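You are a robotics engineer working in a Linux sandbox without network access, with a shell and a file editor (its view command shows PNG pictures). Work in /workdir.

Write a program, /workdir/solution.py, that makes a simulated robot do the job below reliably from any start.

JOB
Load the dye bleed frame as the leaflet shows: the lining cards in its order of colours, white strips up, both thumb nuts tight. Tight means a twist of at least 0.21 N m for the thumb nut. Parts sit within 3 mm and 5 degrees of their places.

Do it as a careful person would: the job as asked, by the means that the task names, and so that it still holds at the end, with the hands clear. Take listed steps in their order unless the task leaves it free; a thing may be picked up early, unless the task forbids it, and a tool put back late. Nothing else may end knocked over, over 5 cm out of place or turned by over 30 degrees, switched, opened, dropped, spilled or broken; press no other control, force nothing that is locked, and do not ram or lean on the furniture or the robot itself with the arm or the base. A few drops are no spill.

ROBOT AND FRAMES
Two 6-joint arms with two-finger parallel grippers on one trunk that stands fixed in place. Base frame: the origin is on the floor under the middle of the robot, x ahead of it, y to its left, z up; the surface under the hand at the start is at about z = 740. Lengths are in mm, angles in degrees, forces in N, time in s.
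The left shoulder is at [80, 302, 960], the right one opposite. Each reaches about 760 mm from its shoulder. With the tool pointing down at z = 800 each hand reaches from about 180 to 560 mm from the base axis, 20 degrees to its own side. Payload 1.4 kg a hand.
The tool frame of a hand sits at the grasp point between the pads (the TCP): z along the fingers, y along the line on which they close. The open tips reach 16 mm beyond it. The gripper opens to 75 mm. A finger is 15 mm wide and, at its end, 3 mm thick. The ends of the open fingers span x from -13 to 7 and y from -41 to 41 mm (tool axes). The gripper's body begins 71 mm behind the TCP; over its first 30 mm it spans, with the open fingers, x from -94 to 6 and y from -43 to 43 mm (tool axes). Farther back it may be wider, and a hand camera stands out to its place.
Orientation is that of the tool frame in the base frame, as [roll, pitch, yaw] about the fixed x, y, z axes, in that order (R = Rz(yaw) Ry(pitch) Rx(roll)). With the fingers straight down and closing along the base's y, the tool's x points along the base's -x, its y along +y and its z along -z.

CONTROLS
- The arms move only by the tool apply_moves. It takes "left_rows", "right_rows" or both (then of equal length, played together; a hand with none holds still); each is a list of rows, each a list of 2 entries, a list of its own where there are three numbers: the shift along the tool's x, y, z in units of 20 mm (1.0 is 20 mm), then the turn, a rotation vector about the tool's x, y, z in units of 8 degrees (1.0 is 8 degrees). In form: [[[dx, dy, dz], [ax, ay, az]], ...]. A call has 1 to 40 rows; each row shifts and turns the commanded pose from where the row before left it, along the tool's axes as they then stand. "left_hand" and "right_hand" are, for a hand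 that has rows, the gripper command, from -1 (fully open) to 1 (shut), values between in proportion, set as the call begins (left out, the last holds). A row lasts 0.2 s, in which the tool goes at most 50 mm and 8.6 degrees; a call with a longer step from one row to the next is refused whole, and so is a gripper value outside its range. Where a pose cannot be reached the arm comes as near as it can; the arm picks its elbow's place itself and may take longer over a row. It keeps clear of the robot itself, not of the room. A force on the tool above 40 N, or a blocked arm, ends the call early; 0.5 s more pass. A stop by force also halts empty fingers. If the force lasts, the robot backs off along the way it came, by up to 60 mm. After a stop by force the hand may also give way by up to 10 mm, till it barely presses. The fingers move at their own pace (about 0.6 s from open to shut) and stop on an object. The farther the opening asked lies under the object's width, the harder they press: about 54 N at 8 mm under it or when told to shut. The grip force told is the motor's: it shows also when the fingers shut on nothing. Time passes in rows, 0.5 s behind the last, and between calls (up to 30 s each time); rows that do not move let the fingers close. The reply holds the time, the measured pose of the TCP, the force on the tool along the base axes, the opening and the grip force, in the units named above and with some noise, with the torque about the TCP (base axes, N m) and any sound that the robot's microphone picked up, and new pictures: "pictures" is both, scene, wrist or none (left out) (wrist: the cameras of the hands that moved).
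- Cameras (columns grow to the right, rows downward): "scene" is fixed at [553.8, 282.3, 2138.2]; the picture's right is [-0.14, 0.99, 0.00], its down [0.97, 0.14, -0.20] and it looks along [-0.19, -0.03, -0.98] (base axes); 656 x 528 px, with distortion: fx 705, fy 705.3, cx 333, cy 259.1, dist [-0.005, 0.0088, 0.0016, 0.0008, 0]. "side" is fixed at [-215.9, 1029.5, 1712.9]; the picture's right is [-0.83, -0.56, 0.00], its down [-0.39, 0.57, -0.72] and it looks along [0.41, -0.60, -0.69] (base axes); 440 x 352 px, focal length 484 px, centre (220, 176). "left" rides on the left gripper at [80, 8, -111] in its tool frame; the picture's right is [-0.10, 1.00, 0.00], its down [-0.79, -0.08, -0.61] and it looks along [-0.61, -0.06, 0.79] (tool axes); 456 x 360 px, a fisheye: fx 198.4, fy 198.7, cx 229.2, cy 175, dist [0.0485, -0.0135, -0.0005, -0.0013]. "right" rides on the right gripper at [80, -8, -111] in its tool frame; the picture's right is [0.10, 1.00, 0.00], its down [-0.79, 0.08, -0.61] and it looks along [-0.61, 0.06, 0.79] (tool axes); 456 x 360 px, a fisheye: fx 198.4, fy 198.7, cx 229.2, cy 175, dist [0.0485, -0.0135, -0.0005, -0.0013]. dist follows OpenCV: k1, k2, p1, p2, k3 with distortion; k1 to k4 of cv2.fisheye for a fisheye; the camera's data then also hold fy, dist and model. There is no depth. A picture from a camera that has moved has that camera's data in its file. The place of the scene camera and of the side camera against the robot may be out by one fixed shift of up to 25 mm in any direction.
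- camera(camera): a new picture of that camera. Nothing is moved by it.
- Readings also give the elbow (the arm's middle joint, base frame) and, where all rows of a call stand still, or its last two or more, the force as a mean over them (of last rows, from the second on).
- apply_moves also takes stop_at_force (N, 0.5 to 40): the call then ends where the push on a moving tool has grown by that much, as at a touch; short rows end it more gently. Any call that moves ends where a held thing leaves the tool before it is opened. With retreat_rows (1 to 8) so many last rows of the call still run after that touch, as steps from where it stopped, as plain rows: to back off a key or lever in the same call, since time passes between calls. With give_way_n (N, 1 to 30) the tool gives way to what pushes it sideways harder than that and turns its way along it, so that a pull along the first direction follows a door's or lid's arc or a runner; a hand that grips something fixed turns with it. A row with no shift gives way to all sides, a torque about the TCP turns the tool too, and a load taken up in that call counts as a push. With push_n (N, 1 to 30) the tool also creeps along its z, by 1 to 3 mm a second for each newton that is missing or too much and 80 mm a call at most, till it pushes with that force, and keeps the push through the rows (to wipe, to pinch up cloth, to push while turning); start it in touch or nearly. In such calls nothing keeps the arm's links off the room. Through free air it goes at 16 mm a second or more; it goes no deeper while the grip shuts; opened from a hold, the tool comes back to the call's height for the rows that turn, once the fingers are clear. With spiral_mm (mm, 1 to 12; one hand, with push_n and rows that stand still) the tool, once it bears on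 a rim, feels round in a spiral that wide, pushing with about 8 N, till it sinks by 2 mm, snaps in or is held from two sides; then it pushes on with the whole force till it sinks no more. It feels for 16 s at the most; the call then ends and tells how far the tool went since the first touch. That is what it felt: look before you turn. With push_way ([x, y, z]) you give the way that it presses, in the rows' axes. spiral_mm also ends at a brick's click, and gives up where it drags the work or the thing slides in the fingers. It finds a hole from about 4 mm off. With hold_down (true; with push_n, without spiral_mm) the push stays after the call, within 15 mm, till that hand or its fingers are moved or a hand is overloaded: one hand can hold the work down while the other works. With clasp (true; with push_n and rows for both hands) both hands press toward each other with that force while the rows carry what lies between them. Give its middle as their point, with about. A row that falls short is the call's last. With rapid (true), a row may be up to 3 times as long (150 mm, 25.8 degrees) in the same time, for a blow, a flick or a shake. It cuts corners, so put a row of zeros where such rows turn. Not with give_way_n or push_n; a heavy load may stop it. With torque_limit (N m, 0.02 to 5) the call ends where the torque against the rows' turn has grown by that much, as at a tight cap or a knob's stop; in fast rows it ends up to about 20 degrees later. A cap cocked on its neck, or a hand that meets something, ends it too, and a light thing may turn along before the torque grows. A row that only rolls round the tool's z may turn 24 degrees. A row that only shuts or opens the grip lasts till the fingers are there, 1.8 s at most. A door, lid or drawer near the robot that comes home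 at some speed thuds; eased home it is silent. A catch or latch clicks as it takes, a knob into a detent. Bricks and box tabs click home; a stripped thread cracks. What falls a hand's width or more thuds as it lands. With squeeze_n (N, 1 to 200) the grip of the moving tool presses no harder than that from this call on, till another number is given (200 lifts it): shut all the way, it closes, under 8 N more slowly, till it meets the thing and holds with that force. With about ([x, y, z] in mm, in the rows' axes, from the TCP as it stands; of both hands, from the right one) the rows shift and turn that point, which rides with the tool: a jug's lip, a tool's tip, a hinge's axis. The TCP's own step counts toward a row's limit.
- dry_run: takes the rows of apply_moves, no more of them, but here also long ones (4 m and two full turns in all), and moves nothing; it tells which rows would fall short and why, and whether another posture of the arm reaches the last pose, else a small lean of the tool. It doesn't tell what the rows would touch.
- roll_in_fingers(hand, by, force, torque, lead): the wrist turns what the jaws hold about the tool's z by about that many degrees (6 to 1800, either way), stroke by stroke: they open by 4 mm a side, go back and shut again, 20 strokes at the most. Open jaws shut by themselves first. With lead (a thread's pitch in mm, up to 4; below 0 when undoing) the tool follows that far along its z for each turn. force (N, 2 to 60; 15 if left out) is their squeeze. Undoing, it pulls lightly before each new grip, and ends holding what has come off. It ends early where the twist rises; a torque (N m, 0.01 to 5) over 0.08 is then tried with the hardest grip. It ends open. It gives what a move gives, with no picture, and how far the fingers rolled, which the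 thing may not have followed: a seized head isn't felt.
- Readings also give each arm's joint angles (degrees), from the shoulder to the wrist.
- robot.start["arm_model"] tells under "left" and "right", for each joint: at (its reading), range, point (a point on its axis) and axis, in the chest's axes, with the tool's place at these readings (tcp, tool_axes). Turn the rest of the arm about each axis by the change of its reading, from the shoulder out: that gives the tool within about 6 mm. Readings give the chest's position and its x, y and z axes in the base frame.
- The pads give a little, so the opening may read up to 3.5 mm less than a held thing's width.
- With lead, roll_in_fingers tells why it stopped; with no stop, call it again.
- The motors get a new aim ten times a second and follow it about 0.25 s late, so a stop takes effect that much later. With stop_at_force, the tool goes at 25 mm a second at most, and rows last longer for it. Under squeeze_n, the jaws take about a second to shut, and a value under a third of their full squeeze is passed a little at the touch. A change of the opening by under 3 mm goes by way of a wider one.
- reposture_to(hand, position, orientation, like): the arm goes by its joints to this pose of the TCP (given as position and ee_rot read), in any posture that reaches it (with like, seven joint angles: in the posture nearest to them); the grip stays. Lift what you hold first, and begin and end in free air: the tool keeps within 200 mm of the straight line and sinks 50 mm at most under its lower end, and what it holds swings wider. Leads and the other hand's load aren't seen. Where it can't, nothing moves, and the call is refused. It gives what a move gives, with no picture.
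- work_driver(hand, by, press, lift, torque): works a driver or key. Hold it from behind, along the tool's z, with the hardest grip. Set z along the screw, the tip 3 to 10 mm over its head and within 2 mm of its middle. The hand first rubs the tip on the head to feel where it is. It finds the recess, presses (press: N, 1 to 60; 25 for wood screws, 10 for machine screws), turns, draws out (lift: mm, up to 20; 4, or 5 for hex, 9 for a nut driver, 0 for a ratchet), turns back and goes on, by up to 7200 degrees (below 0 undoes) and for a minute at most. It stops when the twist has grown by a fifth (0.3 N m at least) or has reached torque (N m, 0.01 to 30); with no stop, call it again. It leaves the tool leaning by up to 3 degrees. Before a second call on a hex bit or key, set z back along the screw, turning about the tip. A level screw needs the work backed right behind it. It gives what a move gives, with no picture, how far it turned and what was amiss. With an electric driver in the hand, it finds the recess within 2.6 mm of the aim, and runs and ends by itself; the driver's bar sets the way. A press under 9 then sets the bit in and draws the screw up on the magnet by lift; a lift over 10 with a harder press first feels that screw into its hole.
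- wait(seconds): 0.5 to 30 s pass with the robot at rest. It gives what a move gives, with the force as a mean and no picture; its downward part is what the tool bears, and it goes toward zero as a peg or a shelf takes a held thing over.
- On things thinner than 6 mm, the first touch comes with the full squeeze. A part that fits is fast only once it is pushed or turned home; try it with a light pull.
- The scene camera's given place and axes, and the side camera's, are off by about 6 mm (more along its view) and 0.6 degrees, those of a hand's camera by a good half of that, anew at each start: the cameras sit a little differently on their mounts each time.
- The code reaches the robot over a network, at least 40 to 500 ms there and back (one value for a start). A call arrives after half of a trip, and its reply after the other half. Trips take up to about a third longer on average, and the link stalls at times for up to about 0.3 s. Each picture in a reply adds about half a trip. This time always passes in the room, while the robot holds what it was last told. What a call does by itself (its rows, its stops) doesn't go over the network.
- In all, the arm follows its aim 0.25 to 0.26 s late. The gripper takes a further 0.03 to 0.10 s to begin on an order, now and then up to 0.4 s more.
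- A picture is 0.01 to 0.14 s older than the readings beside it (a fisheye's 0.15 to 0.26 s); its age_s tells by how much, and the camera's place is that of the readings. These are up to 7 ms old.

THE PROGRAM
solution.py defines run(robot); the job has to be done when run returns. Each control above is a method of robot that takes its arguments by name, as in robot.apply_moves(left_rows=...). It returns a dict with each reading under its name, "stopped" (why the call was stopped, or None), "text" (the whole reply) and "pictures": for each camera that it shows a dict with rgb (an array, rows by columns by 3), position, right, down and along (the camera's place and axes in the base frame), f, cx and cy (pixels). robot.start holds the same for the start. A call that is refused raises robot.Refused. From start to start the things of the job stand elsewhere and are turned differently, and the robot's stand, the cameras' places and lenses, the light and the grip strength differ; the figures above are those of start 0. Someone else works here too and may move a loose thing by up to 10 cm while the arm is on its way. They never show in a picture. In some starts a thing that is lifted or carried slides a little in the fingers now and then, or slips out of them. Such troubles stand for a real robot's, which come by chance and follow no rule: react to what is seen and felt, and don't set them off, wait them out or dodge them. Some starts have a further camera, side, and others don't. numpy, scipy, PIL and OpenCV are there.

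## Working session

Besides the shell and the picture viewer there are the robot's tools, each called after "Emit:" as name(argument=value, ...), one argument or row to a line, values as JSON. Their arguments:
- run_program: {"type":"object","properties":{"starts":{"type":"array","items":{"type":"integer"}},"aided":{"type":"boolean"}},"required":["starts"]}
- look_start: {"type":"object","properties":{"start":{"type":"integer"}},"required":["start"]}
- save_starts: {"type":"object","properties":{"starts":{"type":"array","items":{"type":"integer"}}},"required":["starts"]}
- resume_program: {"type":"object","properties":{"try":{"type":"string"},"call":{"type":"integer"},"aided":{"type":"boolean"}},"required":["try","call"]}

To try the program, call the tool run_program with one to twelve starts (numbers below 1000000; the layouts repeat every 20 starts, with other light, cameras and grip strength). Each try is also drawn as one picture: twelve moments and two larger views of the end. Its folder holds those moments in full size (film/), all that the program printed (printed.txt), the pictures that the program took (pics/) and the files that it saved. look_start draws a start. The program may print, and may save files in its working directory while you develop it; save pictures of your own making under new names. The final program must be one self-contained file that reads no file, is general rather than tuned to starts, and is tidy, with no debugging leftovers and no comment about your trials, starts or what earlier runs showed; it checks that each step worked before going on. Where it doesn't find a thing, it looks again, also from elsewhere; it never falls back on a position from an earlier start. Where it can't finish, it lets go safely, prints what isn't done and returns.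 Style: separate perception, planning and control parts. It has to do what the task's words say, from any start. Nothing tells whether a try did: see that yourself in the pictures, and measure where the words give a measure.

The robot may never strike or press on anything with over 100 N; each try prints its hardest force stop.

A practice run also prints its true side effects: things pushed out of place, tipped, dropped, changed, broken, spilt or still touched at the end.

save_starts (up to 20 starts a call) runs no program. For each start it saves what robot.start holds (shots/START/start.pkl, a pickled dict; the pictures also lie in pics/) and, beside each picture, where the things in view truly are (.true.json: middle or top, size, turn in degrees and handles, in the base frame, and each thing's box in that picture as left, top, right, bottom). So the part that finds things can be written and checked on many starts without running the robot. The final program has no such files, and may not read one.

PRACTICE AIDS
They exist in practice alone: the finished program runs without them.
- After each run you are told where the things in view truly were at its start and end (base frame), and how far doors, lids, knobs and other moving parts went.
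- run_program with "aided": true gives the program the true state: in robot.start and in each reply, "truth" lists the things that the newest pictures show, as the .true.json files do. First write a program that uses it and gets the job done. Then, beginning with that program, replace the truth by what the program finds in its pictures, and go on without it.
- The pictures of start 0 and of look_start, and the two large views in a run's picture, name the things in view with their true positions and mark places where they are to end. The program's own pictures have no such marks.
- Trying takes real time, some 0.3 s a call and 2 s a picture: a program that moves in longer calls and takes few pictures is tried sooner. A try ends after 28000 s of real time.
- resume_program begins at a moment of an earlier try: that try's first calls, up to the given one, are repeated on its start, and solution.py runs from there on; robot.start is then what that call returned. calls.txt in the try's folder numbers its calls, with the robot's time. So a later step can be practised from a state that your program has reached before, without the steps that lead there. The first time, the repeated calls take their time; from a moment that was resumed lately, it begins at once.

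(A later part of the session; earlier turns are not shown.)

View /workdir/tmp/a.png

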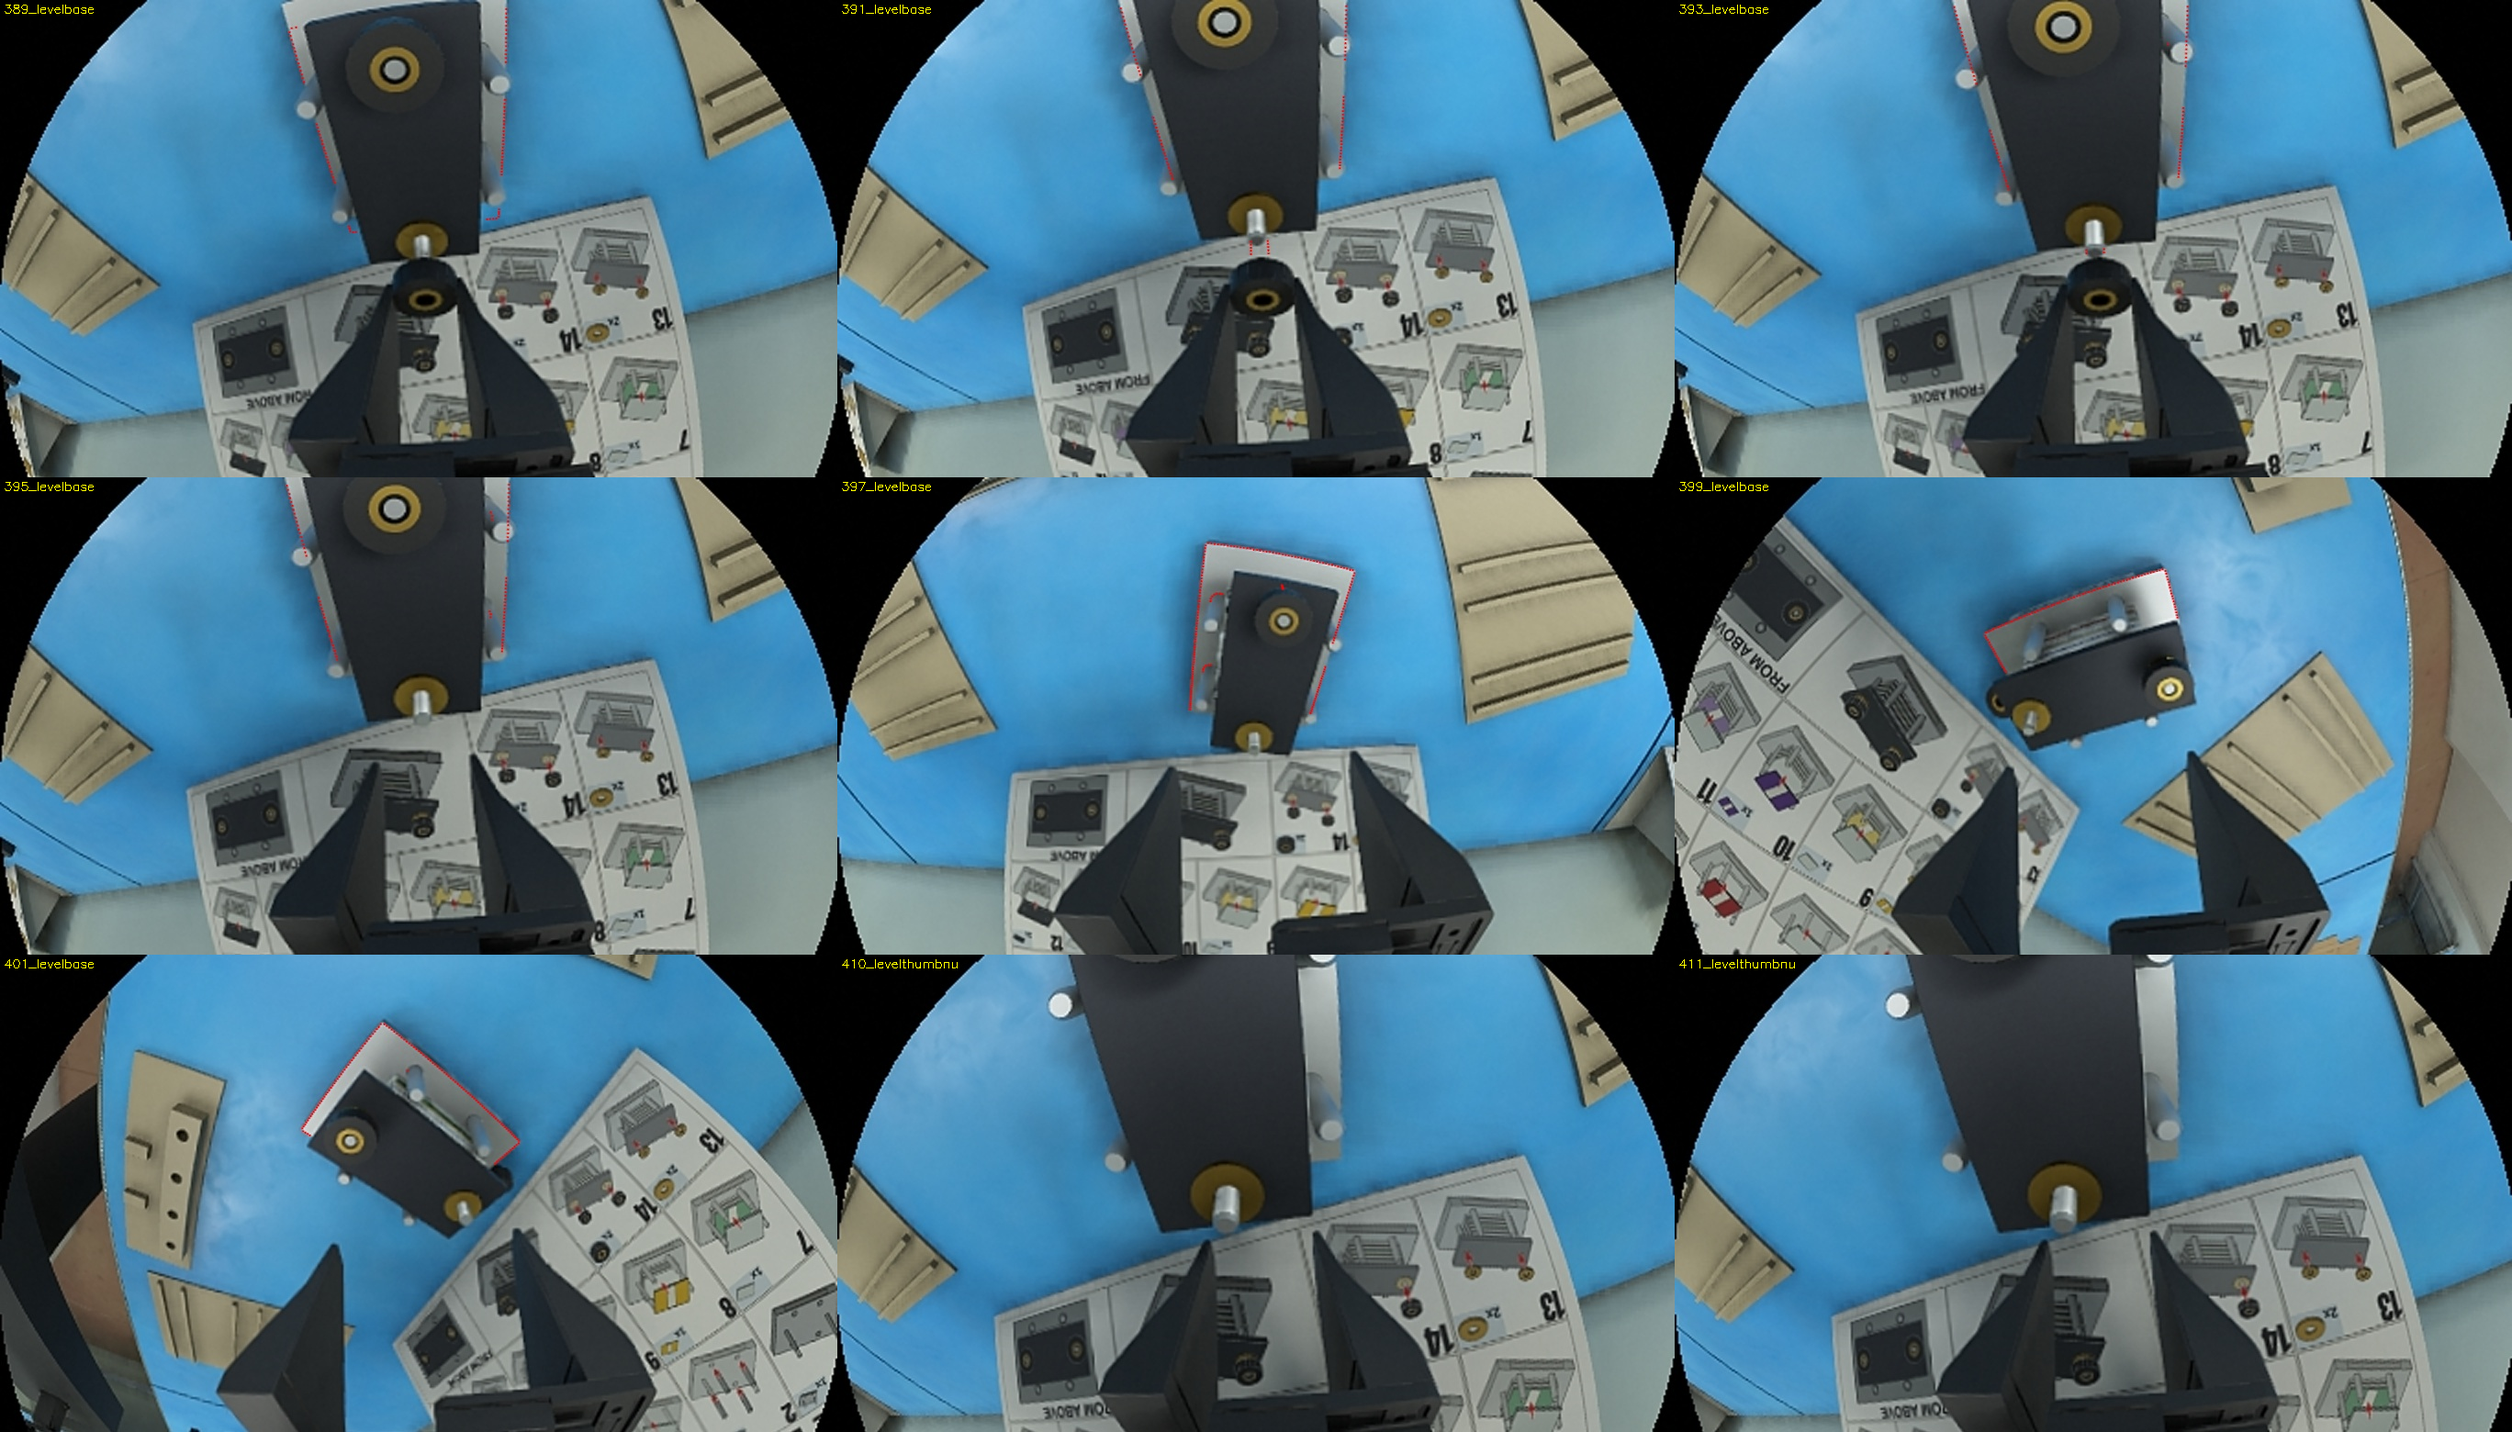

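```bash
cd /workdir; cat src/65_insertion.py; cat src/35_kit.py
```

```text
# ======================================================================================
# Control: leading a held part down to its seat, under the eye of the hand's camera.
# ======================================================================================

FINE, LOOSE = np.array([0.55, 0.55, 2.0, 1.5, 1.5, 1.0]), np.array([1.0, 1.0, 1.5, 1.5, 1.5, 1.5])
HOVER = 3.0


class Insertion:
    """`deck` is the base's pose as the hand last saw it; heights are those of the part's underside
    over the base's foot. `bias` shifts the aim along the direction that the camera judges worst."""

    def __init__(self, world, arm, slot, placement, bias):
        self.world, self.arm, self.slot, self.placement = world, arm, slot, placement
        self.deck, self.bias, self.planned_grip = world.base.pose, bias, arm.load.pose
        self.clear_height = slot.gates[0].height + 6

    def tool(self, height):
        part = self.deck @ shift(*self.slot.seat[:2, 3], height) @ self.placement.attitude @ shift(x=self.bias)
        return part @ inv(self.arm.load.pose)

    def part(self):
        """The held part's pose on the base."""
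        return inv(self.deck) @ self.arm.load_shape[1]

    def watch(self, doubt=5.0, clear=False):
        arm, view = self.arm, self.arm.look()
        if not arm.holds(self.slot.kind):
            raise Trouble(f"the {self.slot.kind.name} has left the fingers")
        self.deck = self.world.locate_base(view, doubt, [arm.load_shape])
        if self.slot.kind is not PIN:
            arm.watch_load(view, self.world.posts(self.deck), clear)
        elif clear:
            arm.watch_load(view.against([(MOUTHS, self.deck)]), self.world.posts(self.deck), clear)

    def has_swung(self):
        return norm(as_step(inv(self.planned_grip) @ self.arm.load.pose)[3:]) > 9

    def lead_down(self):
        """Takes the part as far down as the fingers go; tells whether it got there."""
        return all(self.enter(gate) for gate in self.slot.gates) and (self.slot.kind is NUT or self.lower())

    def align(self, height):
        """Holds the part just over a height, so that a dip of the shoulder brings it there."""
        arm, failures = self.arm, 0
        arm.glide(self.tool(height + HOVER + 0.5), 5)
        for _ in range(5):
            self.watch()
            goal, point = self.tool(height), arm.load.pose[:3, 3]
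            if failures > 1 or self.has_swung() or within(arm.aiming_miss(goal, point, HOVER)[0] / (1.4 * FINE)):
                break
            failures += not arm.settle(goal, point, FINE, HOVER)

    def enter(self, gate):
        arm = self.arm
        slack = gate.across * np.sin(np.radians(tilt_of(self.placement.attitude)))
        self.align(gate.height + slack)
        if self.has_swung():
            return False
        arm.dip(arm.load.pose[:3, 3], height_of(self.deck) + gate.height + slack - 3.5)
        arm.glide(self.tool(gate.height - slack - 7), 1.5, in_touch=True)
        self.watch()
        excess = self.excess(gate)
        if self.slot.kind is PIN and excess > -2:
            arm.load.pose = arm.load.pose @ shift(z=-excess)
        at_release = self.slot.seat[2, 3] + self.placement.drop + slack - gate.height
        return excess < max(-2.0, at_release + 1.5) and not self.has_swung()

    def excess(self, gate):
        """How far the highest of the corners that must pass is still above the gate."""
        return apply(self.part(), gate.corners)[:, 2].max() - gate.height

    def lower(self):
        arm, slot = self.arm, self.slot
        height = slot.seat[2, 3] + (-1.0 if slot.kind is PIN else self.placement.drop)
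        arm.glide(self.tool(height), 3, in_touch=True)
        for press in (0, 3):
            if self.part()[2, 3] > height + 3:
                arm.dip(arm.load.pose[:3, 3], height_of(self.deck) + height - press)
        self.watch()
        leeway = {PIN: 9, TOP_PLATE: 14, WASHER: 10}.get(slot.kind, 5)
        return self.part()[2, 3] < height + leeway and not self.has_swung()

    def withdraw(self):
        self.arm.rise(max(5.0, self.clear_height + 8 - self.part()[2, 3]), 4)

    def release(self):
        clear = self.tool(self.clear_height)
        self.arm.let_go()
        self.arm.glide(clear, 6, in_touch=True)


# ======================================================================================
# Control: screwing a thumb nut down, with a look and a new grip before each stroke.
# ======================================================================================

RISING_TWIST, FIRM_TWIST, TIGHT_TWIST = 0.17, 0.30, 0.46
MOST_STROKES = 70


class Screwing:
    """`nut` is the nut's pose as the hand last saw it; a stroke turns it from `first` to `last`."""

    def __init__(self, world, arm, slot):
        self.world, self.arm, self.slot = world, arm, slot
        self.deck = world.base.pose
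        self.nut = self.deck @ slot.seat @ shift(z=5)
        cost, (self.grip, self.first, self.last) = plan_stroke(arm, self.nut, world)
        if cost == np.inf:
            raise Trouble("the thumb nut cannot be turned where it is")

    def tool(self, yaw, press=0.0):
        return self.nut @ shift(z=-press) @ turn(z=yaw) @ self.grip

    def swing(self, first, last, press=0.0):
        yaws = np.linspace(first, last, int(abs(last - first) / 7.5) + 2)[1:]
        self.arm.follow([self.arm.calibration.joints(self.tool(yaw, press)) for yaw in yaws], in_touch=True)

    def left_to_go(self):
        return (inv(self.deck @ self.slot.seat) @ self.nut)[2, 3]

    def watch(self, view, expected):
        found = fit_seated(view, NUT, expected, [(SHANKS, self.deck)])
        if found.support > 0.3:
            self.nut = shift(*(found.pose - self.deck)[:3, 3]) @ self.deck

    def descend(self):
        """Brings the open fingers from above the nut to its sides."""
        view = self.arm.look()
        self.deck = self.world.locate_base(view, 120)
        self.nut = self.deck @ self.slot.seat @ shift(z=5)
        self.watch(view, self.deck @ self.slot.seat)
        self.arm.glide(self.tool(self.first, -18), 6)
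        self.arm.glide(self.tool(self.first), 5, in_touch=True)

    def take_hold(self):
        self.watch(self.arm.look(), self.nut @ shift(z=-2))
        self.arm.settle(self.tool(self.first), inv(self.grip)[:3, 3], LOOSE, tries=4)
        self.arm.shut(HANDLING[NUT].squeeze)
        if not self.arm.holds(NUT):
            raise Trouble("the fingers missed the thumb nut")

    def stroke(self, twist):
        """Turns the nut clockwise, the more slowly the more it resists, and lets go.
        Gives the turn at the end, and whether the nut was firm there."""
        yaw, firm_for = self.first, 0.0
        while yaw > self.last and twist < TIGHT_TWIST and firm_for < 40:
            step = min(yaw - self.last, 2.5 if twist >= RISING_TWIST else 20.0 if self.left_to_go() < 4 else 100.0)
            self.swing(yaw, yaw - step, 2.0)
            yaw, twist = yaw - step, self.arm.moment[2]
            firm_for = (firm_for + min(step, 2.5)) * (twist >= FIRM_TWIST)
        eased = yaw + 2 * (twist > RISING_TWIST)
        self.swing(eased, eased)
        self.arm.open(opening_for(NUT))
        return yaw, twist >= TIGHT_TWIST or firm_for >= 40

    def tighten(self):
        """Goes on until the nut is firm in two strokes running."""
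        was_firm = False
        for _ in range(MOST_STROKES):
            self.take_hold()
            yaw, is_firm = self.stroke(RISING_TWIST * was_firm)
            if was_firm and is_firm:
                self.arm.rise(25)
                if self.left_to_go() > 6:
                    raise Trouble("the thumb nut jams above its seat")
                return
            was_firm = is_firm
            self.swing(yaw, self.first)
        raise Trouble("the thumb nut does not get tight")


# ======================================================================================
# The kit. A part's frame lies in the middle of its underside, x along its length.
# Bevelled parts are modelled as small as they look.
# ======================================================================================


class Kind:
    """A kind of thing: its solids, the height of its upper face, its width, and the turn after
    which it looks the same (0 for round things)."""

    def __init__(self, name, solids, face, width, period=180):
        self.name, self.solids, self.face, self.width, self.period = name, solids, face, width, period
        self.is_round = period == 0


HOLES = [(27.0, 35.0), (27.0, -35.0), (-27.0, 35.0), (-27.0, -35.0)]
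STUDS = [(43.0, 0.0), (-43.0, 0.0)]
DECK, HOLE_FLOOR, PIN_TOP, STUD_TOP, TRAY_FLOOR, RAIL_TOP = 18.0, 4.0, 64.0, 86.0, 4.0, 12.0

MOUTHS = [Mark(5.4, DECK, *hole) for hole in HOLES]
SHANKS = [Rod(4, DECK, STUD_TOP, *stud) for stud in STUDS]
BASE = Kind("base", [Block(129.6, 95.7, 0, DECK, tint="filled")] + MOUTHS + SHANKS
            + [Block(14, 70, 0, DECK - 1, end, traced=None, tint="plain") for end in (-52, 52)], DECK, 96)
DECK_LINES = ([Rod(6.5, DECK - 1, DECK, *hole) for hole in HOLES] + [Block(4, 98, 14, DECK, x) for x in (-65, 65)]
              + [Block(132, 4, 14, DECK, 0, y) for y in (-48, 48)])
PIN = Kind("pin", [Rod(5, 0, 60, traced=("sides", "top", "bottom"), tint="steel", chamfer=1.5)], 60, 10, 0)
FALLEN_PIN = Kind("fallen pin", [Roller(5, 60, 1.5, tint="steel")]
                  + [Patch(3.5, 0, end, tint="not steel") for end in (-38, 38)], 5, 10)
PIN_BY_ENDS = Kind("fallen pin (by its ends)", [Roller(5, 60, 1.5, crosswise=True)], 5, 60)
ROLLERS = [FALLEN_PIN, PIN_BY_ENDS]
PLATE = Kind("plate", [Block(75, 57, 0, 6, traced="all", tint="pale", bevel=1.5)], 6, 58)
CARDS = {colour: Kind(colour + " card", [Block(74.7, 56.7, 0, 3, traced="silhouette", tint=colour),
                                         Block(18.1, 53.7, 3, 3, tone=1, tint="plain")], 3, 57)
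         for colour in ("red", "green", "yellow", "purple")}
TOP_PLATE = Kind("top plate", [Block(116, 56, 0, 8, traced="all", tone=-1, tint="dark")]
                 + [Mark(4.7, 8, *stud, tone=0) for stud in STUDS], 8, 56)
WASHER = Kind("washer", [Rod(12, 0, 3, traced=("top", "bottom"), tint="yellow"), Mark(4.5, 3, tone=0)], 3, 24, 0)
NUT = Kind("thumb nut", [Rod(14, 5, 16, traced=("sides", "top", "bottom"), tone=-1, tint="dark"),
                         Rod(9, 0, 5, traced=(), tone=-1), Mark(6.9, 16, tone=1, tint="bright"), Mark(4.3, 16)],
           16, 28, 0)
LAYERS = [*CARDS.values(), TOP_PLATE, PLATE]

TRAY_ROWS = (-100.0, 0.0, 100.0)
RAILS = [row + side for row in TRAY_ROWS for side in (-16.0, 16.0)]
RAIL = Kind("rail", [Block(20, 5.6, 0, RAIL_TOP - TRAY_FLOOR)], RAIL_TOP - TRAY_FLOOR, 5.6)
TRAY = Kind("tray", [Block(210, 270, 0, TRAY_FLOOR, tint="filled")]
            + [Block(189, 5.6, TRAY_FLOOR, RAIL_TOP, 0, rail) for rail in RAILS], TRAY_FLOOR, 210)
HOMES = {PIN: [shift(x, 21.5, TRAY_FLOOR) for x in (-66.0, -22.0, 22.0, 66.0)],
         WASHER: [shift(x, -25.0, RAIL_TOP) for x in (-30.0, 30.0)]}
PIN_TRAY = Kind("pin tray", [Block(228, 83, 0, TRAY_FLOOR, tint="filled"), Block(168, 26, TRAY_FLOOR, 18, 0, 21.5)]
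                + [Block(14, 26, TRAY_FLOOR, RAIL_TOP, *home[:2, 3], traced=None, tint="yellow")
                   for home in HOMES[WASHER]], TRAY_FLOOR, 83, 360)
LEAFLET_HEIGHT, LEAFLET_SLOPE, LEAFLET_ROW = 303.0, 60.0, 88.0
LEAFLET = Kind("leaflet", [Block(LEAFLET_HEIGHT, 425, -20, 0)], 0, 425, 360)

FIXTURES = {TRAY: 2, PIN_TRAY: 1, BASE: 1}
PARTS = {**dict.fromkeys(LAYERS, 1), PLATE: 5, NUT: 2, WASHER: 2}
KIT = {**FIXTURES, **PARTS, PIN: 4}


def is_same_part(kind, other):
    return kind is other or {kind, other} <= {PIN, *ROLLERS}


def stood_up(held):
    """The pose of a fallen pin in the tool frame as that of a pin whose top is the gripped end."""
    return held @ turn(z=180 * (inv(held)[0, 3] < 0)) @ FALLEN_PIN.solids[0].laid
```

```bash
cd /workdir; cat src/40_edges.py; cat dev/snap.py
```

```text
# ======================================================================================
# Perception: pictures, and the fitting of outlines to their edges.
# ======================================================================================

EDGE_NOISE = 0.45
FAINTEST_EDGE = 0.03
LEAST_SUPPORT = 0.55


class View:
    """A picture with its camera's pose. `blind` marks the pixels that are to be ignored, `dark`
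    those in which anything shows lighter than its background."""

    def __init__(self, picture, pose, blind=None):
        self.picture, self.pose = picture, pose
        self.rgb = picture["rgb"]
        self.light = cv2.GaussianBlur((self.rgb.astype(np.float32) / 255) ** 2.2, (0, 0), 0.6)
        self.dark = np.zeros(self.rgb.shape[:2], bool)
        self.blind = self.dark if blind is None else blind

    def tints(self):
        return tint_shares(self)

    def project(self, points):
        return project(self.picture, apply(inv(self.pose), points))

    def shows(self, pixels):
        rows, columns = self.blind.shape
        u, v = np.moveaxis(np.round(pixels).astype(int), -1, 0)
        inside = (u >= 3) & (u < columns - 3) & (v >= 3) & (v < rows - 3)
        return inside & ~self.blind[np.clip(v, 0, rows - 1), np.clip(u, 0, columns - 1)]

    def hidden(self, points, shapes, margin=0.0):
        """Which points lie behind some (solids, pose) pairs that are grown by a margin."""
        hidden = np.zeros(points[..., 0].size, bool)
        for solids, pose in shapes:
            eye, local = apply(inv(pose), self.pose[:3, 3]), apply(inv(pose), points.reshape(-1, 3))
            for solid in solids:
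                hidden |= hides(solid, eye, local, margin)
        return hidden.reshape(points.shape[:-1])

    def covered(self, shapes):
        """The pixels that some shapes cover."""
        mask = np.zeros(self.blind.shape, np.uint8)
        for solids, pose in shapes:
            for solid in solids:
                pixels = self.project(apply(pose, solid.corners()))
                cv2.fillConvexPoly(mask, cv2.convexHull(np.round(pixels).astype(np.int32)), 1)
        return mask > 0

    def without(self, shapes):
        """The same view, blind to what the shapes hide."""
        view = copy.copy(self)
        view.blind = self.blind | self.covered(shapes)
        return view

    def against(self, holes):
        """The same view, knowing of some dark holes and blind to their rims."""
        view = copy.copy(self)
        view.dark = self.covered(holes)
        view.blind = self.blind | (cv2.dilate(view.dark.astype(np.uint8), np.ones((5, 5), np.uint8)) > view.dark)
        return view

    def within(self, corners):
        """The same view, blind to what lies outside the convex hull of some points."""
        view, mask = copy.copy(self), np.zeros(self.blind.shape, np.uint8)
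        cv2.fillConvexPoly(mask, cv2.convexHull(np.round(self.project(corners)).astype(np.int32)), 1)
        view.blind = self.blind | (cv2.dilate(mask, np.ones((7, 7), np.uint8)) == 0)
        return view

    def contrast(self, pixels, normals, offsets, tones):
        """The change of light across edges, sampled along their normals at the given offsets."""
        across = np.r_[offsets - 0.5, offsets + 0.5]
        values = sample(self.light, pixels[:, None] + across[None, :, None] * normals[:, None])
        inner, outer = np.split(values, 2, axis=1)
        size = norm(inner - outer, axis=2)
        right_way = (inner - outer).sum(axis=2) * tones[:, None] >= 0
        return size * right_way, np.sqrt((inner + outer).mean(axis=2).clip(0) + 0.04)

    def edges(self, pixels, normals, tones, radius):
        """Where edges lie along each normal, and how strong they are (0 where there is none)."""
        offsets, (u, v) = np.arange(-radius - 0.5, radius + 0.51, 0.25), np.round(pixels).astype(int).T
        tones = np.where(self.dark[v, u], 1, tones)
        size, level = self.contrast(pixels, normals, offsets, tones)
        before, here, after = size[:, :-4], size[:, 2:-2], size[:, 4:]
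        peak = (here >= size[:, 1:-3]) & (here > size[:, 3:-1]) & (before > 0) & (after > 0)
        refined = 0.25 * (after - before) / np.maximum(2 * here - before - after, 1e-6)
        strength = here / level[:, 2:-2]
        return offsets[2:-2] + refined.clip(-0.3, 0.3), strength * (peak & (strength > FAINTEST_EDGE))


def camera_pose(picture):
    columns = [picture[name] for name in ("right", "down", "along", "position")]
    return np.vstack([np.column_stack(columns), [0, 0, 0, 1]])


def project(picture, points):
    """Pixels of points that are given in the camera's axes."""
    x, y, z = np.moveaxis(points, -1, 0)
    k = picture.get("dist", np.zeros(5))
    if picture.get("model") == "fisheye":
        radius = np.hypot(x, y) + 1e-9
        angle = np.minimum(np.arctan2(radius, z), 1.4)
        scale = angle * np.polyval([k[3], k[2], k[1], k[0], 1.0], angle ** 2) / radius
        x, y = x * scale, y * scale
    else:
        x, y = x / np.maximum(z, 1.0), y / np.maximum(z, 1.0)
        square = np.minimum(x * x + y * y, 2.0)
        scale = np.polyval([k[4], k[1], k[0], 1.0], square)
        x, y = (x * scale + 2 * k[2] * x * y + k[3] * (square + 2 * x * x),
                y * scale + k[2] * (square + 2 * y * y) + 2 * k[3] * x * y)
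    return np.stack([picture["f"] * x + picture["cx"], picture.get("fy", picture["f"]) * y + picture["cy"]], -1)


def sample(image, pixels, interpolation=cv2.INTER_CUBIC):
    return cv2.remap(image, pixels.astype(np.float32), None, interpolation, borderMode=cv2.BORDER_REPLICATE)


def hand_mask(picture, mount, opening):
    """The pixels of a hand camera's picture that show the hand itself, or nothing."""
    mask = np.zeros(picture["rgb"].shape[:2], np.uint8)
    finger = np.vstack([FINGER_OUTLINE, FINGER_ROOT]) + [0, opening / 2, 0]
    for sign in (1, -1):
        corners = project(picture, apply(inv(mount), finger * [1, sign, 1]))
        cv2.fillPoly(mask, [np.round(corners).astype(np.int32)], 1)
    mask[int(project(picture, apply(inv(mount), [0, 0, -52]))[1]):] = 1
    rows, columns = np.indices(mask.shape)
    mask[np.hypot(columns - picture["cx"], rows - picture["cy"]) > 1.1 * picture["f"]] = 1
    return cv2.dilate(mask, np.ones((7, 7), np.uint8)) > 0


def visible_outline(view, solids, pose, others=()):
    """The outline of the solids without what they, other (solids, pose) pairs or the hand hide."""
    outline = np.vstack([solid.outline(apply(inv(pose), view.pose[:3, 3])) for solid in solids])
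    outline = outline[view.shows(view.project(apply(pose, outline[:, :3])))]
    points = apply(pose, outline[:, :3])
    return outline[~(view.hidden(points, [(solids, pose)], -0.3) | view.hidden(points, others, 1.2))]


def in_picture(view, outline, pose):
    """Pixels of an outline, and the normals that point out of the solid."""
    pixels = view.project(apply(pose, outline[:, :3]))
    along = unit(view.project(apply(pose, outline[:, :3] + 0.1 * outline[:, 3:6])) - pixels)
    return pixels, np.c_[-along[:, 1], along[:, 0]]


def search(view, solids, pose, ranges, others=(), pivot=ORIGIN):
    """The pose, among all combinations of six ranges of steps, whose outline meets most edges."""
    outline = visible_outline(view, solids, pose, others)
    if len(outline) < 6:
        return pose
    outline = outline[::1 + len(outline) // 150]
    _, normals = in_picture(view, outline, pose)
    smooth = cv2.GaussianBlur(np.sqrt(view.light), (0, 0), 0.9)
    slopes = [cv2.Sobel(smooth, cv2.CV_32F, *order, scale=1 / 8) for order in ((1, 0), (0, 1))]
    shifts = np.array(list(itertools.product(*ranges[:3])), float)
    best_score, best = -np.inf, pose
    for turns in itertools.product(*ranges[3:]):
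        turned = motion(np.r_[ORIGIN, turns], pivot)
        pixels = view.project(apply(pose, apply(turned, outline[:, :3])[None] + shifts[:, None]))
        du, dv = (sample(slope, pixels, cv2.INTER_LINEAR) for slope in slopes)
        across = du * normals[:, :1] + dv * normals[:, 1:]
        along = du * normals[:, 1:] - dv * normals[:, :1]
        size = norm(across, axis=2) * (across.sum(axis=2) * outline[:, 6] <= 0)
        size = (size - norm(along, axis=2)).clip(0)
        scores = (size / (size + 0.04) * view.shows(pixels)).mean(axis=1)
        if scores.max() > best_score:
            best_score, best = scores.max(), pose @ shift(*shifts[scores.argmax()]) @ turned
    return best


class Fit:
    """A fitted pose, the share of the outline that has an edge, the evidence that speaks for it
    (clear edges less missing ones), and the edges' information."""

    def __init__(self, pose, support=0.0, evidence=0.0, information=None):
        self.pose, self.support, self.evidence, self.information = pose, support, evidence, information


def fit(view, solids, pose, spread, others=(), expected=None, radii=(3.0, 2.0, 1.25, 1.25), pivot=ORIGIN):
    """Moves the outline onto the picture's edges; `spread` ties its six freedoms to `expected`."""
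    expected = pose if expected is None else expected
    stiffness = np.diag(1 / np.square(np.asarray(spread, float)))
    for radius in radii:
        outline = visible_outline(view, solids, pose, others)
        if len(outline) < 6:
            return Fit(pose)
        pixels, normals = in_picture(view, outline, pose)
        effects = np.column_stack([
            ((view.project(apply(pose @ motion(step, pivot), outline[:, :3])) - pixels) * normals).sum(axis=1)
            for step in 0.01 * np.eye(6)]) / 0.01
        offsets, strengths = view.edges(pixels, normals, outline[:, 6], radius)
        strayed, change, rows = as_step(inv(expected) @ pose, pivot), np.zeros(6), np.arange(len(outline))
        for scale in radius * np.array([0.7, 0.5, 0.35, 0.35]):
            misses = offsets - (effects @ change)[:, None]
            chosen = (np.sqrt(strengths) * np.exp(-(misses / radius) ** 2)).argmax(axis=1)
            miss, strength = misses[rows, chosen], strengths[rows, chosen]
            weights = strength / (strength + 0.04) / (1 + (miss / scale) ** 2) ** 2 / EDGE_NOISE ** 2
            information = effects.T @ (weights[:, None] * effects)
            change = np.linalg.solve(information + stiffness,
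                                     effects.T @ (weights * offsets[rows, chosen]) - stiffness @ strayed)
        pose = pose @ motion(change, pivot)
    met, clarity = (strength > 0) & (np.abs(miss) < 0.7), strength / (strength + 0.04) * np.exp(-(miss / 0.8) ** 2)
    return Fit(pose, met.mean(), np.sum(clarity - 0.3), information)


class Fingers:
    """The outline of both fingers at some opening."""

    planes = None

    def __init__(self, opening):
        corners = FINGER_OUTLINE + [0, opening / 2, 0]
        one = np.vstack([line(start, end, -1, trim=0.8) for start, end in zip(corners[:-1], corners[1:])])
        self.edges = np.vstack([one, reversed_outline(one * [1, -1, 1, 1, -1, 1, 1])])

    def outline(self, eye):
        return self.edges


def measure_mount(picture, side, opening):
    """The hand camera's true pose in the tool frame, from where it sees the fingers."""
    view, fingers = View(picture, np.eye(4)), [Fingers(opening)]
    nominal = inv(camera_mount(side))
    start = search(view, fingers, nominal, [span(9), span(9), span(5, 5), [0], [0], [0]])
    found = fit(view, fingers, start, [4, 4, 4, 0.3, 0.3, 0.3], expected=nominal, radii=(5, 4, 3, 2, 1.25, 1.25))
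    return inv(found.pose), found.support


exec(open('/workdir/dev/lib.py').read())
KINDS={k.name:k for k in [BASE,PIN,FALLEN_PIN,PIN_BY_ENDS,PLATE,TOP_PLATE,WASHER,NUT,TRAY,PIN_TRAY,LEAFLET,RAIL]+list(CARDS.values())}
class R:
    start=start(0)
    class Refused(Exception): pass
def job(run,n):
    d=pickle.load(open(f'/workdir/runs/{run}/snap%02d.pkl'%n,'rb'));j=Job(R());w=j.world;T=lambda t:Thing(KINDS[t[0]],t[1],at_home=t[2] if len(t)>2 else t[0] in('pin','washer'))
    for a,s in zip(j.arms,d['arms']): a.calibration.__dict__.update(s.pop('cal'));a.__dict__.update(s)
    j.scene_error=d['err'];w.outline=d['outline'];w.leaflet=T(d['leaflet']);w.fixtures=[T(t) for t in d['fixtures']];w.loose=[T(t) for t in d['loose']];w.built=[(KINDS[k],s) for k,s in d['built']];j.call=d['call']
    return j
SLOTS=assembly(list(CARDS))
def describe(g):
    t=g.grip[:3,:3];return 'yaw %.0f lean %.0f side %.0f off %.0f'%(g.yaw,np.degrees(np.arcsin(t[0,2])),np.degrees(np.arcsin(t[2,1])),g.grip[0,3])
def view_of(v):
    return View(v[2],v[3],hand_mask(v[2],v[4],v[5]))
def views(run): return pickle.load(open(f'/workdir/runs/{run}/views.pkl','rb'))
```

```bash
cd /workdir; cat dev/trace.py | cut -c1-260; sed -n 1,156p src/30_solids.py
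```

```text
# ---- development tracing
import time,traceback,pickle,os
np.set_printoptions(precision=2,suppress=True,linewidth=220)
OUT=open('out.txt','w');CLOCK=[0,0];JOB=[None];NP=[0];LAST=[None]
def say(*a): print('%6.1f #%d'%tuple(CLOCK),*a,file=OUT,flush=True)
def keep(view,items,tag,others=()):
    s=2;im=cv2.resize(view.rgb[:,:,::-1],None,fx=s,fy=s,interpolation=cv2.INTER_CUBIC)
    for solids,pose in items:
        o=visible_outline(view,solids,pose,[x for x in list(items)+list(others) if x[1] is not pose])
        for (u,v) in view.project(apply(pose,o[:,:3])): cv2.circle(im,(int(((u+.5)*s-.5)*4),int(((v+.5)*s-.5)*4)),2,(0,0,255),-1,cv2.LINE_AA,2)
    NP[0]+=1;n='v%03d_%s.jpg'%(NP[0],tag.replace(' ','')[:12]);cv2.imwrite(n,im[:520] if im.shape[0]<800 else im);return n[:4]
def wrapf(owner,name,after=None,before=None):
    f=owner[name] if isinstance(owner,dict) else getattr(owner,name)
    def g(*a,**k):
        if before: before(*a,**k)
        r=f(*a,**k)
        if after: after(r,*a,**k)
        return r
    if isinstance(owner,dict): owner[name]=g
    else: setattr(owner,name,g)
G=globals()
def _read(r,s,reply):
    s.force=np.array(reply[s.side+'_contact_force'],float);CLOCK[0]=max(CLOCK[0],reply['t']);CLOCK[1]+=reply is not s.robot.start
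    t=reply.get('text','');i=t.find('chest axes');t=t[t.find(']]',i)+2:].strip() if i>=0 else ''
    t=' '.join(l for l in t.split('\n') if 'picture' not in l and l.strip())
    if t and reply is not s.robot.start: say('  TEXT',t[:200])
    if norm(s.force)>22: say('  FORCE',s.force)
    if CLOCK[0]>4500: raise Stop()
wrapf(Arm,'read',_read)
VIEWS=[]
def _look(r,s): LAST[0]=r;VIEWS.append((CLOCK[1],s.side,r.picture,r.pose,s.calibration.mount,s.opening,s.joints,s.reply.get('truth')))
wrapf(Arm,'look',_look)
FITS=[];QUIET=[0]
wrapf(World,'spot',before=lambda *a:QUIET.__setitem__(0,1),after=lambda r,w,v,k,h:(QUIET.__setitem__(0,0),v.rgb.shape[0]<400 and say('  seek',k.name,[t.pose[:2,3] for t in r],keep(v,[t.shape for t in r],'seek'))))
wrapf(World,'suspects',lambda r,*a:say('  suspects',[(t.kind.name,t.pose[:3,3].round(),round(yaw_of(t.pose)),round(tilt_of(t.pose))) for t in r]))
wrapf(World,'add_from_top',before=lambda *a:QUIET.__setitem__(0,1),after=lambda r,w,v,d,k:(QUIET.__setitem__(0,0),say('  from frame',k.name,w.lacking(k),keep(v,[t.shape for t in w.loose[-1:]],'frame'))))
wrapf(World,'add_from_base',lambda r,w,s:say('  from base',[(t.kind.name,apply(inv(w.base.pose),t.pose[:3,3]).round()) for t in w.lying_on(w.base)]))
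wrapf(World,'is_filled',lambda r,*a:r or say('  NOT FILLED'))
def _fit(tag):
    def after(r,view,kind,pose,*a,**k):
        if view.rgb.shape[0]>400 or QUIET[0]: return
        others=list([x for x in a if isinstance(x,(list,tuple))][0])
        if tag=='held':
            if r[1]: say('    SLID from sup %.2f ev %.0f'%(r[0].support,r[0].evidence))
            r=r[1] or r[0]
        say('   ',tag,kind.name,as_step(inv(pose)@r.pose),'sup %.2f ev %.0f z %.1f'%(r.support,r.evidence,height_of(r.pose)),keep(view,[(kind.solids,r.pose)],tag+kind.name,others))
        FITS.append((NP[0],tag,len(VIEWS)-1,kind.name,pose,r.pose,[(([k_ for k_,v in KINDS.items() if v.solids is s]+['shanks'])[0],p) for s,p in others]))
    return after
KINDS={k.name:k for k in [BASE,PIN,FALLEN_PIN,PIN_BY_ENDS,PLATE,TOP_PLATE,WASHER,NUT,TRAY,PIN_TRAY,LEAFLET,RAIL]+list(CARDS.values())}
for n in('fit_level','fit_held','fit_seated'): wrapf(G,n,_fit(n[4:]))
wrapf(World,'sight',lambda r,w,view,thing,rough:say('sight',thing.kind.name,*((as_step(inv(thing.pose)@r.pose),'%.2f'%r.support) if r else ['NONE']),keep(view,[(thing.kind.solids,r.pose if r else thing.pose)],'sight',w.shapes_near(thing))))
wrapf(Calibration,'solve',lambda r,c,*a:say('  cal',c.side,c.offsets,c.origin[:2,3],'misfit %.1f'%r[1].max(),as_step(inv(camera_mount(c.side))@c.mount),len(c.mount_steps)))
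wrapf(G,'camera_error',lambda r,*a:say('scene error',as_step(r)))
wrapf(World,'survey',lambda r,w,v:say('survey',[(t.kind.name[:5],)+tuple(int(x) for x in t.pose[:3,3]-[0,0,740]) for t in w.fixtures+w.loose if t.kind is not PIN],keep(v,w.shapes(),'survey')))
wrapf(G,'read_leaflet',lambda r,v,p:say('leaflet',r,keep(v,[(LEAFLET.solids,p)],'leaflet')))
wrapf(Job,'fill',before=lambda j,s:(say('=== FILL',len(j.world.built),s.kind.name),os.path.exists('snap%02d.pkl'%len(j.world.built)) or snapshot(j)))
wrapf(Job,'pick_up',before=lambda j,a,t,o:say('pick',a.side,t.kind.name,t.pose[:3,3]))
wrapf(Job,'put_down',before=lambda j,a,p=():say('PUT down',a.side,len(p)))
wrapf(Job,'slide',before=lambda j,a,*p:say('DRAW',a.side))
wrapf(Job,'retrieve',before=lambda *a:say('RETRIEVE'));wrapf(Job,'lift_out',before=lambda *a:say('LIFT OUT'));wrapf(Job,'tighten',before=lambda *a:say('TIGHTEN'))
wrapf(G,'plan_stroke',lambda r,*a:say('  stroke cost %.1f lean %.0f'%(r[0],180-tilt_of(r[1][0])),r[1][1:]))
wrapf(Insertion,'enter',before=lambda c,g:say(' enter',g.height,'tilt %.0f drop %.1f lean %.0f'%(tilt_of(c.placement.attitude),c.placement.drop,180-tilt_of(c.arm.load.pose))),after=lambda r,c,g:say('  passed' if r else '  CAUGHT',g.height,c.slot.kind.name))
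wrapf(Insertion,'lower',lambda r,c:r or say('  NOT DOWN'))
def truth_of(c):
    T=c.arm.reply.get('truth') or [];T=T['things'] if isinstance(T,dict) else T
    b=[t for t in T if t['name']=='frame base']
    if not b: return ''
    b=b[0];yaw=yaw_of(c.deck)+wrap(b['yaw']-yaw_of(c.deck),180);B=lying(*b['centre'][:2],yaw);k=c.slot.kind
    mine=apply(c.part(),[0,0,k.face/2]);t=[(apply(inv(B),t['centre']),t) for t in T if k.name.split()[-1] in t['name'] and (k is TOP_PLATE)==('top' in t['name'])]
    if not t: return 'T none'
    p,t=min(t,key=lambda x:norm(x[0]-mine));return 'T-est %s tilt %s/%.0f'%((p-mine).round(1),t['tilt'],tilt_of(c.part()))+('' if k.is_round else ' dyaw %.1f'%wrap(t['yaw']-yaw-yaw_of(c.part()),180))
wrapf(Insertion,'watch',lambda r,c,*a,**k:say('      at',(c.part()[:3,3]-[*c.slot.seat[:2,3],0]).round(1),truth_of(c)))
def _shut(r,a,q): say('  shut %.1f'%a.opening,'tips',apply(a.pose,fingertips(a.opening))[:,2]-BENCH,a.force)
wrapf(Arm,'shut',_shut)
wrapf(Arm,'settle',lambda r,a,goal,point,tol,hover=0,**k:say('    settle',r,a.aiming_miss(goal,point,hover)[0]))
wrapf(Insertion,'excess',lambda r,c,g:say('  excess %.1f'%r,c.arm.force))
wrapf(Arm,'let_go',before=lambda a:say('  let go at',as_step(inv(JOB[0].world.base.pose)@a.load_shape[1]),a.force))
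TW=[]
wrapf(Screwing,'swing',lambda r,s,a,b,press=0:press and TW.append('%.2f'%s.arm.moment[2]))
wrapf(Screwing,'stroke',lambda r,s,t:(say('   twist left %.1f turned %.0f'%(s.left_to_go(),s.first-r[0]),r[1],' '.join(TW)),TW.clear()))
_Tinit=Trouble.__init__
NT=[0]
def _ti(s,*a):
    _Tinit(s,*a);say('!!! TROUBLE',*a);NT[0]+=1
    if NT[0]>MAXT: raise Stop()
MAXT=9
Trouble.__init__=_ti
def snapshot(j):
    w=j.world;T=lambda t:(t.kind.name,t.pose,t.at_home)
    pickle.dump(dict(call=CLOCK[1],arms=[dict(aim=a.aim,lead_up=a.lead_up,lead_down=a.lead_down,cal={k:v for k,v in a.calibration.__dict__.items() if k!='sightings'}) for a in j.arms],err=j.scene_error,
        outline=w.outline,leaflet=T(w.leaflet),fixtures=[T(t) for t in w.fixtures],loose=[T(t) for t in w.loose],built=[(k.name,s) for k,s in w.built]),open('snap%02d.pkl'%len(w.built),'wb'))
def restore(j,path):
    d=pickle.load(open(path,'rb'));w=j.world;T=lambda t:Thing(KINDS[t[0]],t[1],at_home=t[2] if len(t)>2 else t[0] in('pin','washer'))
    for a,s in zip(j.arms,d['arms']): a.calibration.__dict__.update(s.pop('cal'));a.__dict__.update(s)
    j.scene_error=d['err'];w.outline=d['outline'];w.leaflet=T(d['leaflet']);w.fixtures=[T(t) for t in d['fixtures']];w.loose=[T(t) for t in d['loose']];w.built=[(KINDS[k],s) for k,s in d['built']];CLOCK[1]=d['call']
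    j.scene=True;j.read_order=lambda:list(CARDS)
    full=assembly;n=len(w.built);fill=j.fill;j.fill=lambda s,c=[0]:None if [x.seat.tolist() for x in full(list(CARDS))].index(s.seat.tolist())<n else fill(s)
class Stop(Exception): pass
def run(robot):
    j=Job(robot);JOB[0]=j
    if RESUME: restore(j,RESUME)
    cam=robot.camera
    def _stop(j,s):
        if len(j.world.built)>=LIMIT:
            for t in j.drawn: j.persist(j.push_back,t)
            raise Stop()
    wrapf(Job,'fill',before=_stop);wrapf(Job,'survey',lambda *a:CLOCK.__setitem__(1,CLOCK[1]+1))
    try: j.run()
    except Stop: pass
    except Exception: say(traceback.format_exc())
    say('END built',len(j.world.built),'cpu %.0f'%time.process_time())
    pickle.dump((VIEWS,FITS),open('views.pkl','wb'))
    print('\n'*1500)
# ======================================================================================
# Solids, of which the things of the kit are modelled. An outline is a list of rows
# (point, direction, tone); seen from the eye, the solid lies to the left of the direction,
# and the tone tells whether it is lighter (1) or darker (-1) than what is beside it.
# ======================================================================================

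EDGE_SPACING = 2.0


def line(start, end, tone, trim=1.5):
    length = norm(end - start)
    along = np.linspace(trim, length - trim, max(2, int(length / EDGE_SPACING)))[:, None]
    direction = (end - start) / length
    return np.hstack([start + along * direction, np.tile(np.r_[direction, tone], (len(along), 1))])


def circle(x, y, z, radius, tone):
    angle = np.linspace(0, 2 * np.pi, max(18, int(2 * np.pi * radius / EDGE_SPACING)), endpoint=False)
    cos, sin, one = np.cos(angle), np.sin(angle), np.ones_like(angle)
    return np.column_stack([x + radius * cos, y + radius * sin, z * one, -sin, cos, 0 * one, tone * one])


def reversed_outline(outline):
    return outline * [1, 1, 1, -1, -1, -1, 1]


NO_OUTLINE = np.zeros((0, 7))


class Block:
    """A box, of which the "top" rim, the "silhouette" or "all" of these edges are traced. Where a
    side shows, its upper edge lies lower by the bevel."""

    def __init__(self, length, width, bottom, top, x=0.0, y=0.0, traced="top", tone=0, tint=None, bevel=0.0):
        self.low = np.array([x - length / 2, y - width / 2, bottom])
        self.high = np.array([x + length / 2, y + width / 2, top])
        self.top, self.traced, self.tone, self.tint, self.bevel = top, traced, tone, tint, bevel
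        self.reach = np.hypot(abs(x) + length / 2, abs(y) + width / 2)
        self.planes = np.vstack([np.c_[np.eye(3), self.high], np.c_[-np.eye(3), -self.low]])

    def covers(self, points):
        return np.all((points[..., :2] >= self.low[:2]) & (points[..., :2] <= self.high[:2]), axis=-1)

    def corners(self):
        return np.array(list(itertools.product(*zip(self.low, self.high))))

    def outline(self, eye):
        if not self.traced:
            return NO_OUTLINE
        (x0, y0, z0), (x1, y1, z1) = self.low, self.high
        rim = np.array([[x1, y0, z1], [x1, y1, z1], [x0, y1, z1], [x0, y0, z1]])
        facing = [eye[0] > x1, eye[1] > y1, eye[0] < x0, eye[1] < y0]
        drop = (z1 - z0) * UP
        edges = []
        for start, end, side_shows in zip(rim, np.roll(rim, -1, axis=0), facing):
            side_shows = side_shows and z1 > z0
            if not side_shows or self.traced != "silhouette":
                upper = self.bevel * side_shows * UP
                edges.append(line(start - upper, end - upper, 0 if side_shows else self.tone))
            if side_shows and self.traced != "top":
                edges.append(line(start - drop, end - drop, self.tone))
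        return np.vstack(edges)


class Mark:
    """A circle on a face: the mouth of a hole or the rim of a bush."""

    planes = None

    def __init__(self, radius, top, x=0.0, y=0.0, tone=-1, tint=None):
        self.radius, self.top, self.centre = radius, top, np.array([x, y])
        self.tone, self.tint, self.reach = tone, tint, np.hypot(x, y) + radius

    def covers(self, points):
        return norm(points[..., :2] - self.centre, axis=-1) <= self.radius

    def corners(self):
        return circle(*self.centre, self.top, self.radius, 0)[:, :3]

    def outline(self, eye):
        return circle(*self.centre, self.top, self.radius, self.tone)


class Patch(Mark):
    """A round area that is only known by its tint."""

    def outline(self, eye):
        return NO_OUTLINE


class Rod(Mark):
    """An upright cylinder. Its "sides" and its rims at "top" and "bottom" can be traced."""

    def __init__(self, radius, bottom, top, x=0.0, y=0.0, traced=("sides",), tone=0, tint=None, chamfer=0.0):
        super().__init__(radius, top, x, y, tone, tint)
        self.bottom, self.traced, self.chamfer = bottom, traced, chamfer
        angle = np.radians(np.arange(0, 360, 30))
        normals = np.c_[np.cos(angle), np.sin(angle)]
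        self.planes = np.vstack([np.c_[normals, 0 * angle, normals @ self.centre + radius * np.cos(np.pi / 12)],
                                 [0, 0, 1, top - chamfer], [0, 0, -1, -bottom - chamfer]])

    def corners(self):
        rim = super().corners()
        return np.vstack([rim, rim - (self.top - self.bottom) * UP])

    def outline(self, eye):
        edges = [NO_OUTLINE]
        to_eye = eye[:2] - self.centre
        distance = max(norm(to_eye), self.radius + 1e-3)
        low, high = self.bottom + self.chamfer, self.top - self.chamfer
        if "sides" in self.traced:
            inward = self.radius / distance
            across = np.array([-to_eye[1], to_eye[0]]) * np.sqrt(1 - inward ** 2)
            for sign, start, end in ((1, low, high), (-1, high, low)):
                foot = self.centre + (to_eye * inward + sign * across) * inward
                edges.append(line(np.r_[foot, start], np.r_[foot, end], self.tone))
        for name, z in (("top", high), ("bottom", low)):
            if name in self.traced:
                rim = circle(*self.centre, z, self.radius, self.tone)
                near = (rim[:, :2] - self.centre) @ to_eye > self.radius ** 2
                if name == "top":
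                    rim[near, 6] = 0
                    edges.append(rim[~near] if self.chamfer else rim)
                else:
                    edges.append(rim[near])
        return np.vstack(edges)


class Roller(Block):
    """A chamfered cylinder on its side, along x or, `crosswise`, along y."""

    def __init__(self, radius, length, chamfer, crosswise=False, tint=None):
        super().__init__(*np.roll([length, 2 * radius], crosswise), 0, 2 * radius, tint=tint)
        self.rod = Rod(radius, 0, length, chamfer=chamfer)
        self.ends = [circle(0, 0, z, radius - chamfer, 0) for z in (0, length)]
        self.axis = turn(z=90 * crosswise) @ shift(z=radius)
        self.laid = self.axis @ shift(x=-length / 2) @ turn(y=90)
        self.planes = (self.rod.planes * [1, 1, 1, -1]) @ inv(self.laid) * [1, 1, 1, -1]

    def outline(self, eye):
        outline = np.vstack([self.rod.outline(apply(inv(self.laid), eye))] + self.ends)
        return np.c_[apply(self.laid, outline[:, :3]), outline[:, 3:6] @ self.laid[:3, :3].T, outline[:, 6]]


def hides(solid, eye, points, margin):
    """Which points the solid, grown by the margin, hides from the eye (all in its frame)."""
    if solid.planes is None:
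        return np.zeros(len(points), bool)
    normals, limits = solid.planes[:, :3], solid.planes[:, 3] + margin
    rate = (points - eye) @ normals.T
    crossing = (limits - normals @ eye) / np.where(np.abs(rate) < 1e-9, 1e-9, rate)
    enter = np.where(rate <= -1e-9, crossing, 0.0).max(axis=1)
    leave = np.where(rate > -1e-9, crossing, 1.0).min(axis=1)
    return enter < np.minimum(leave, 1.0)
```

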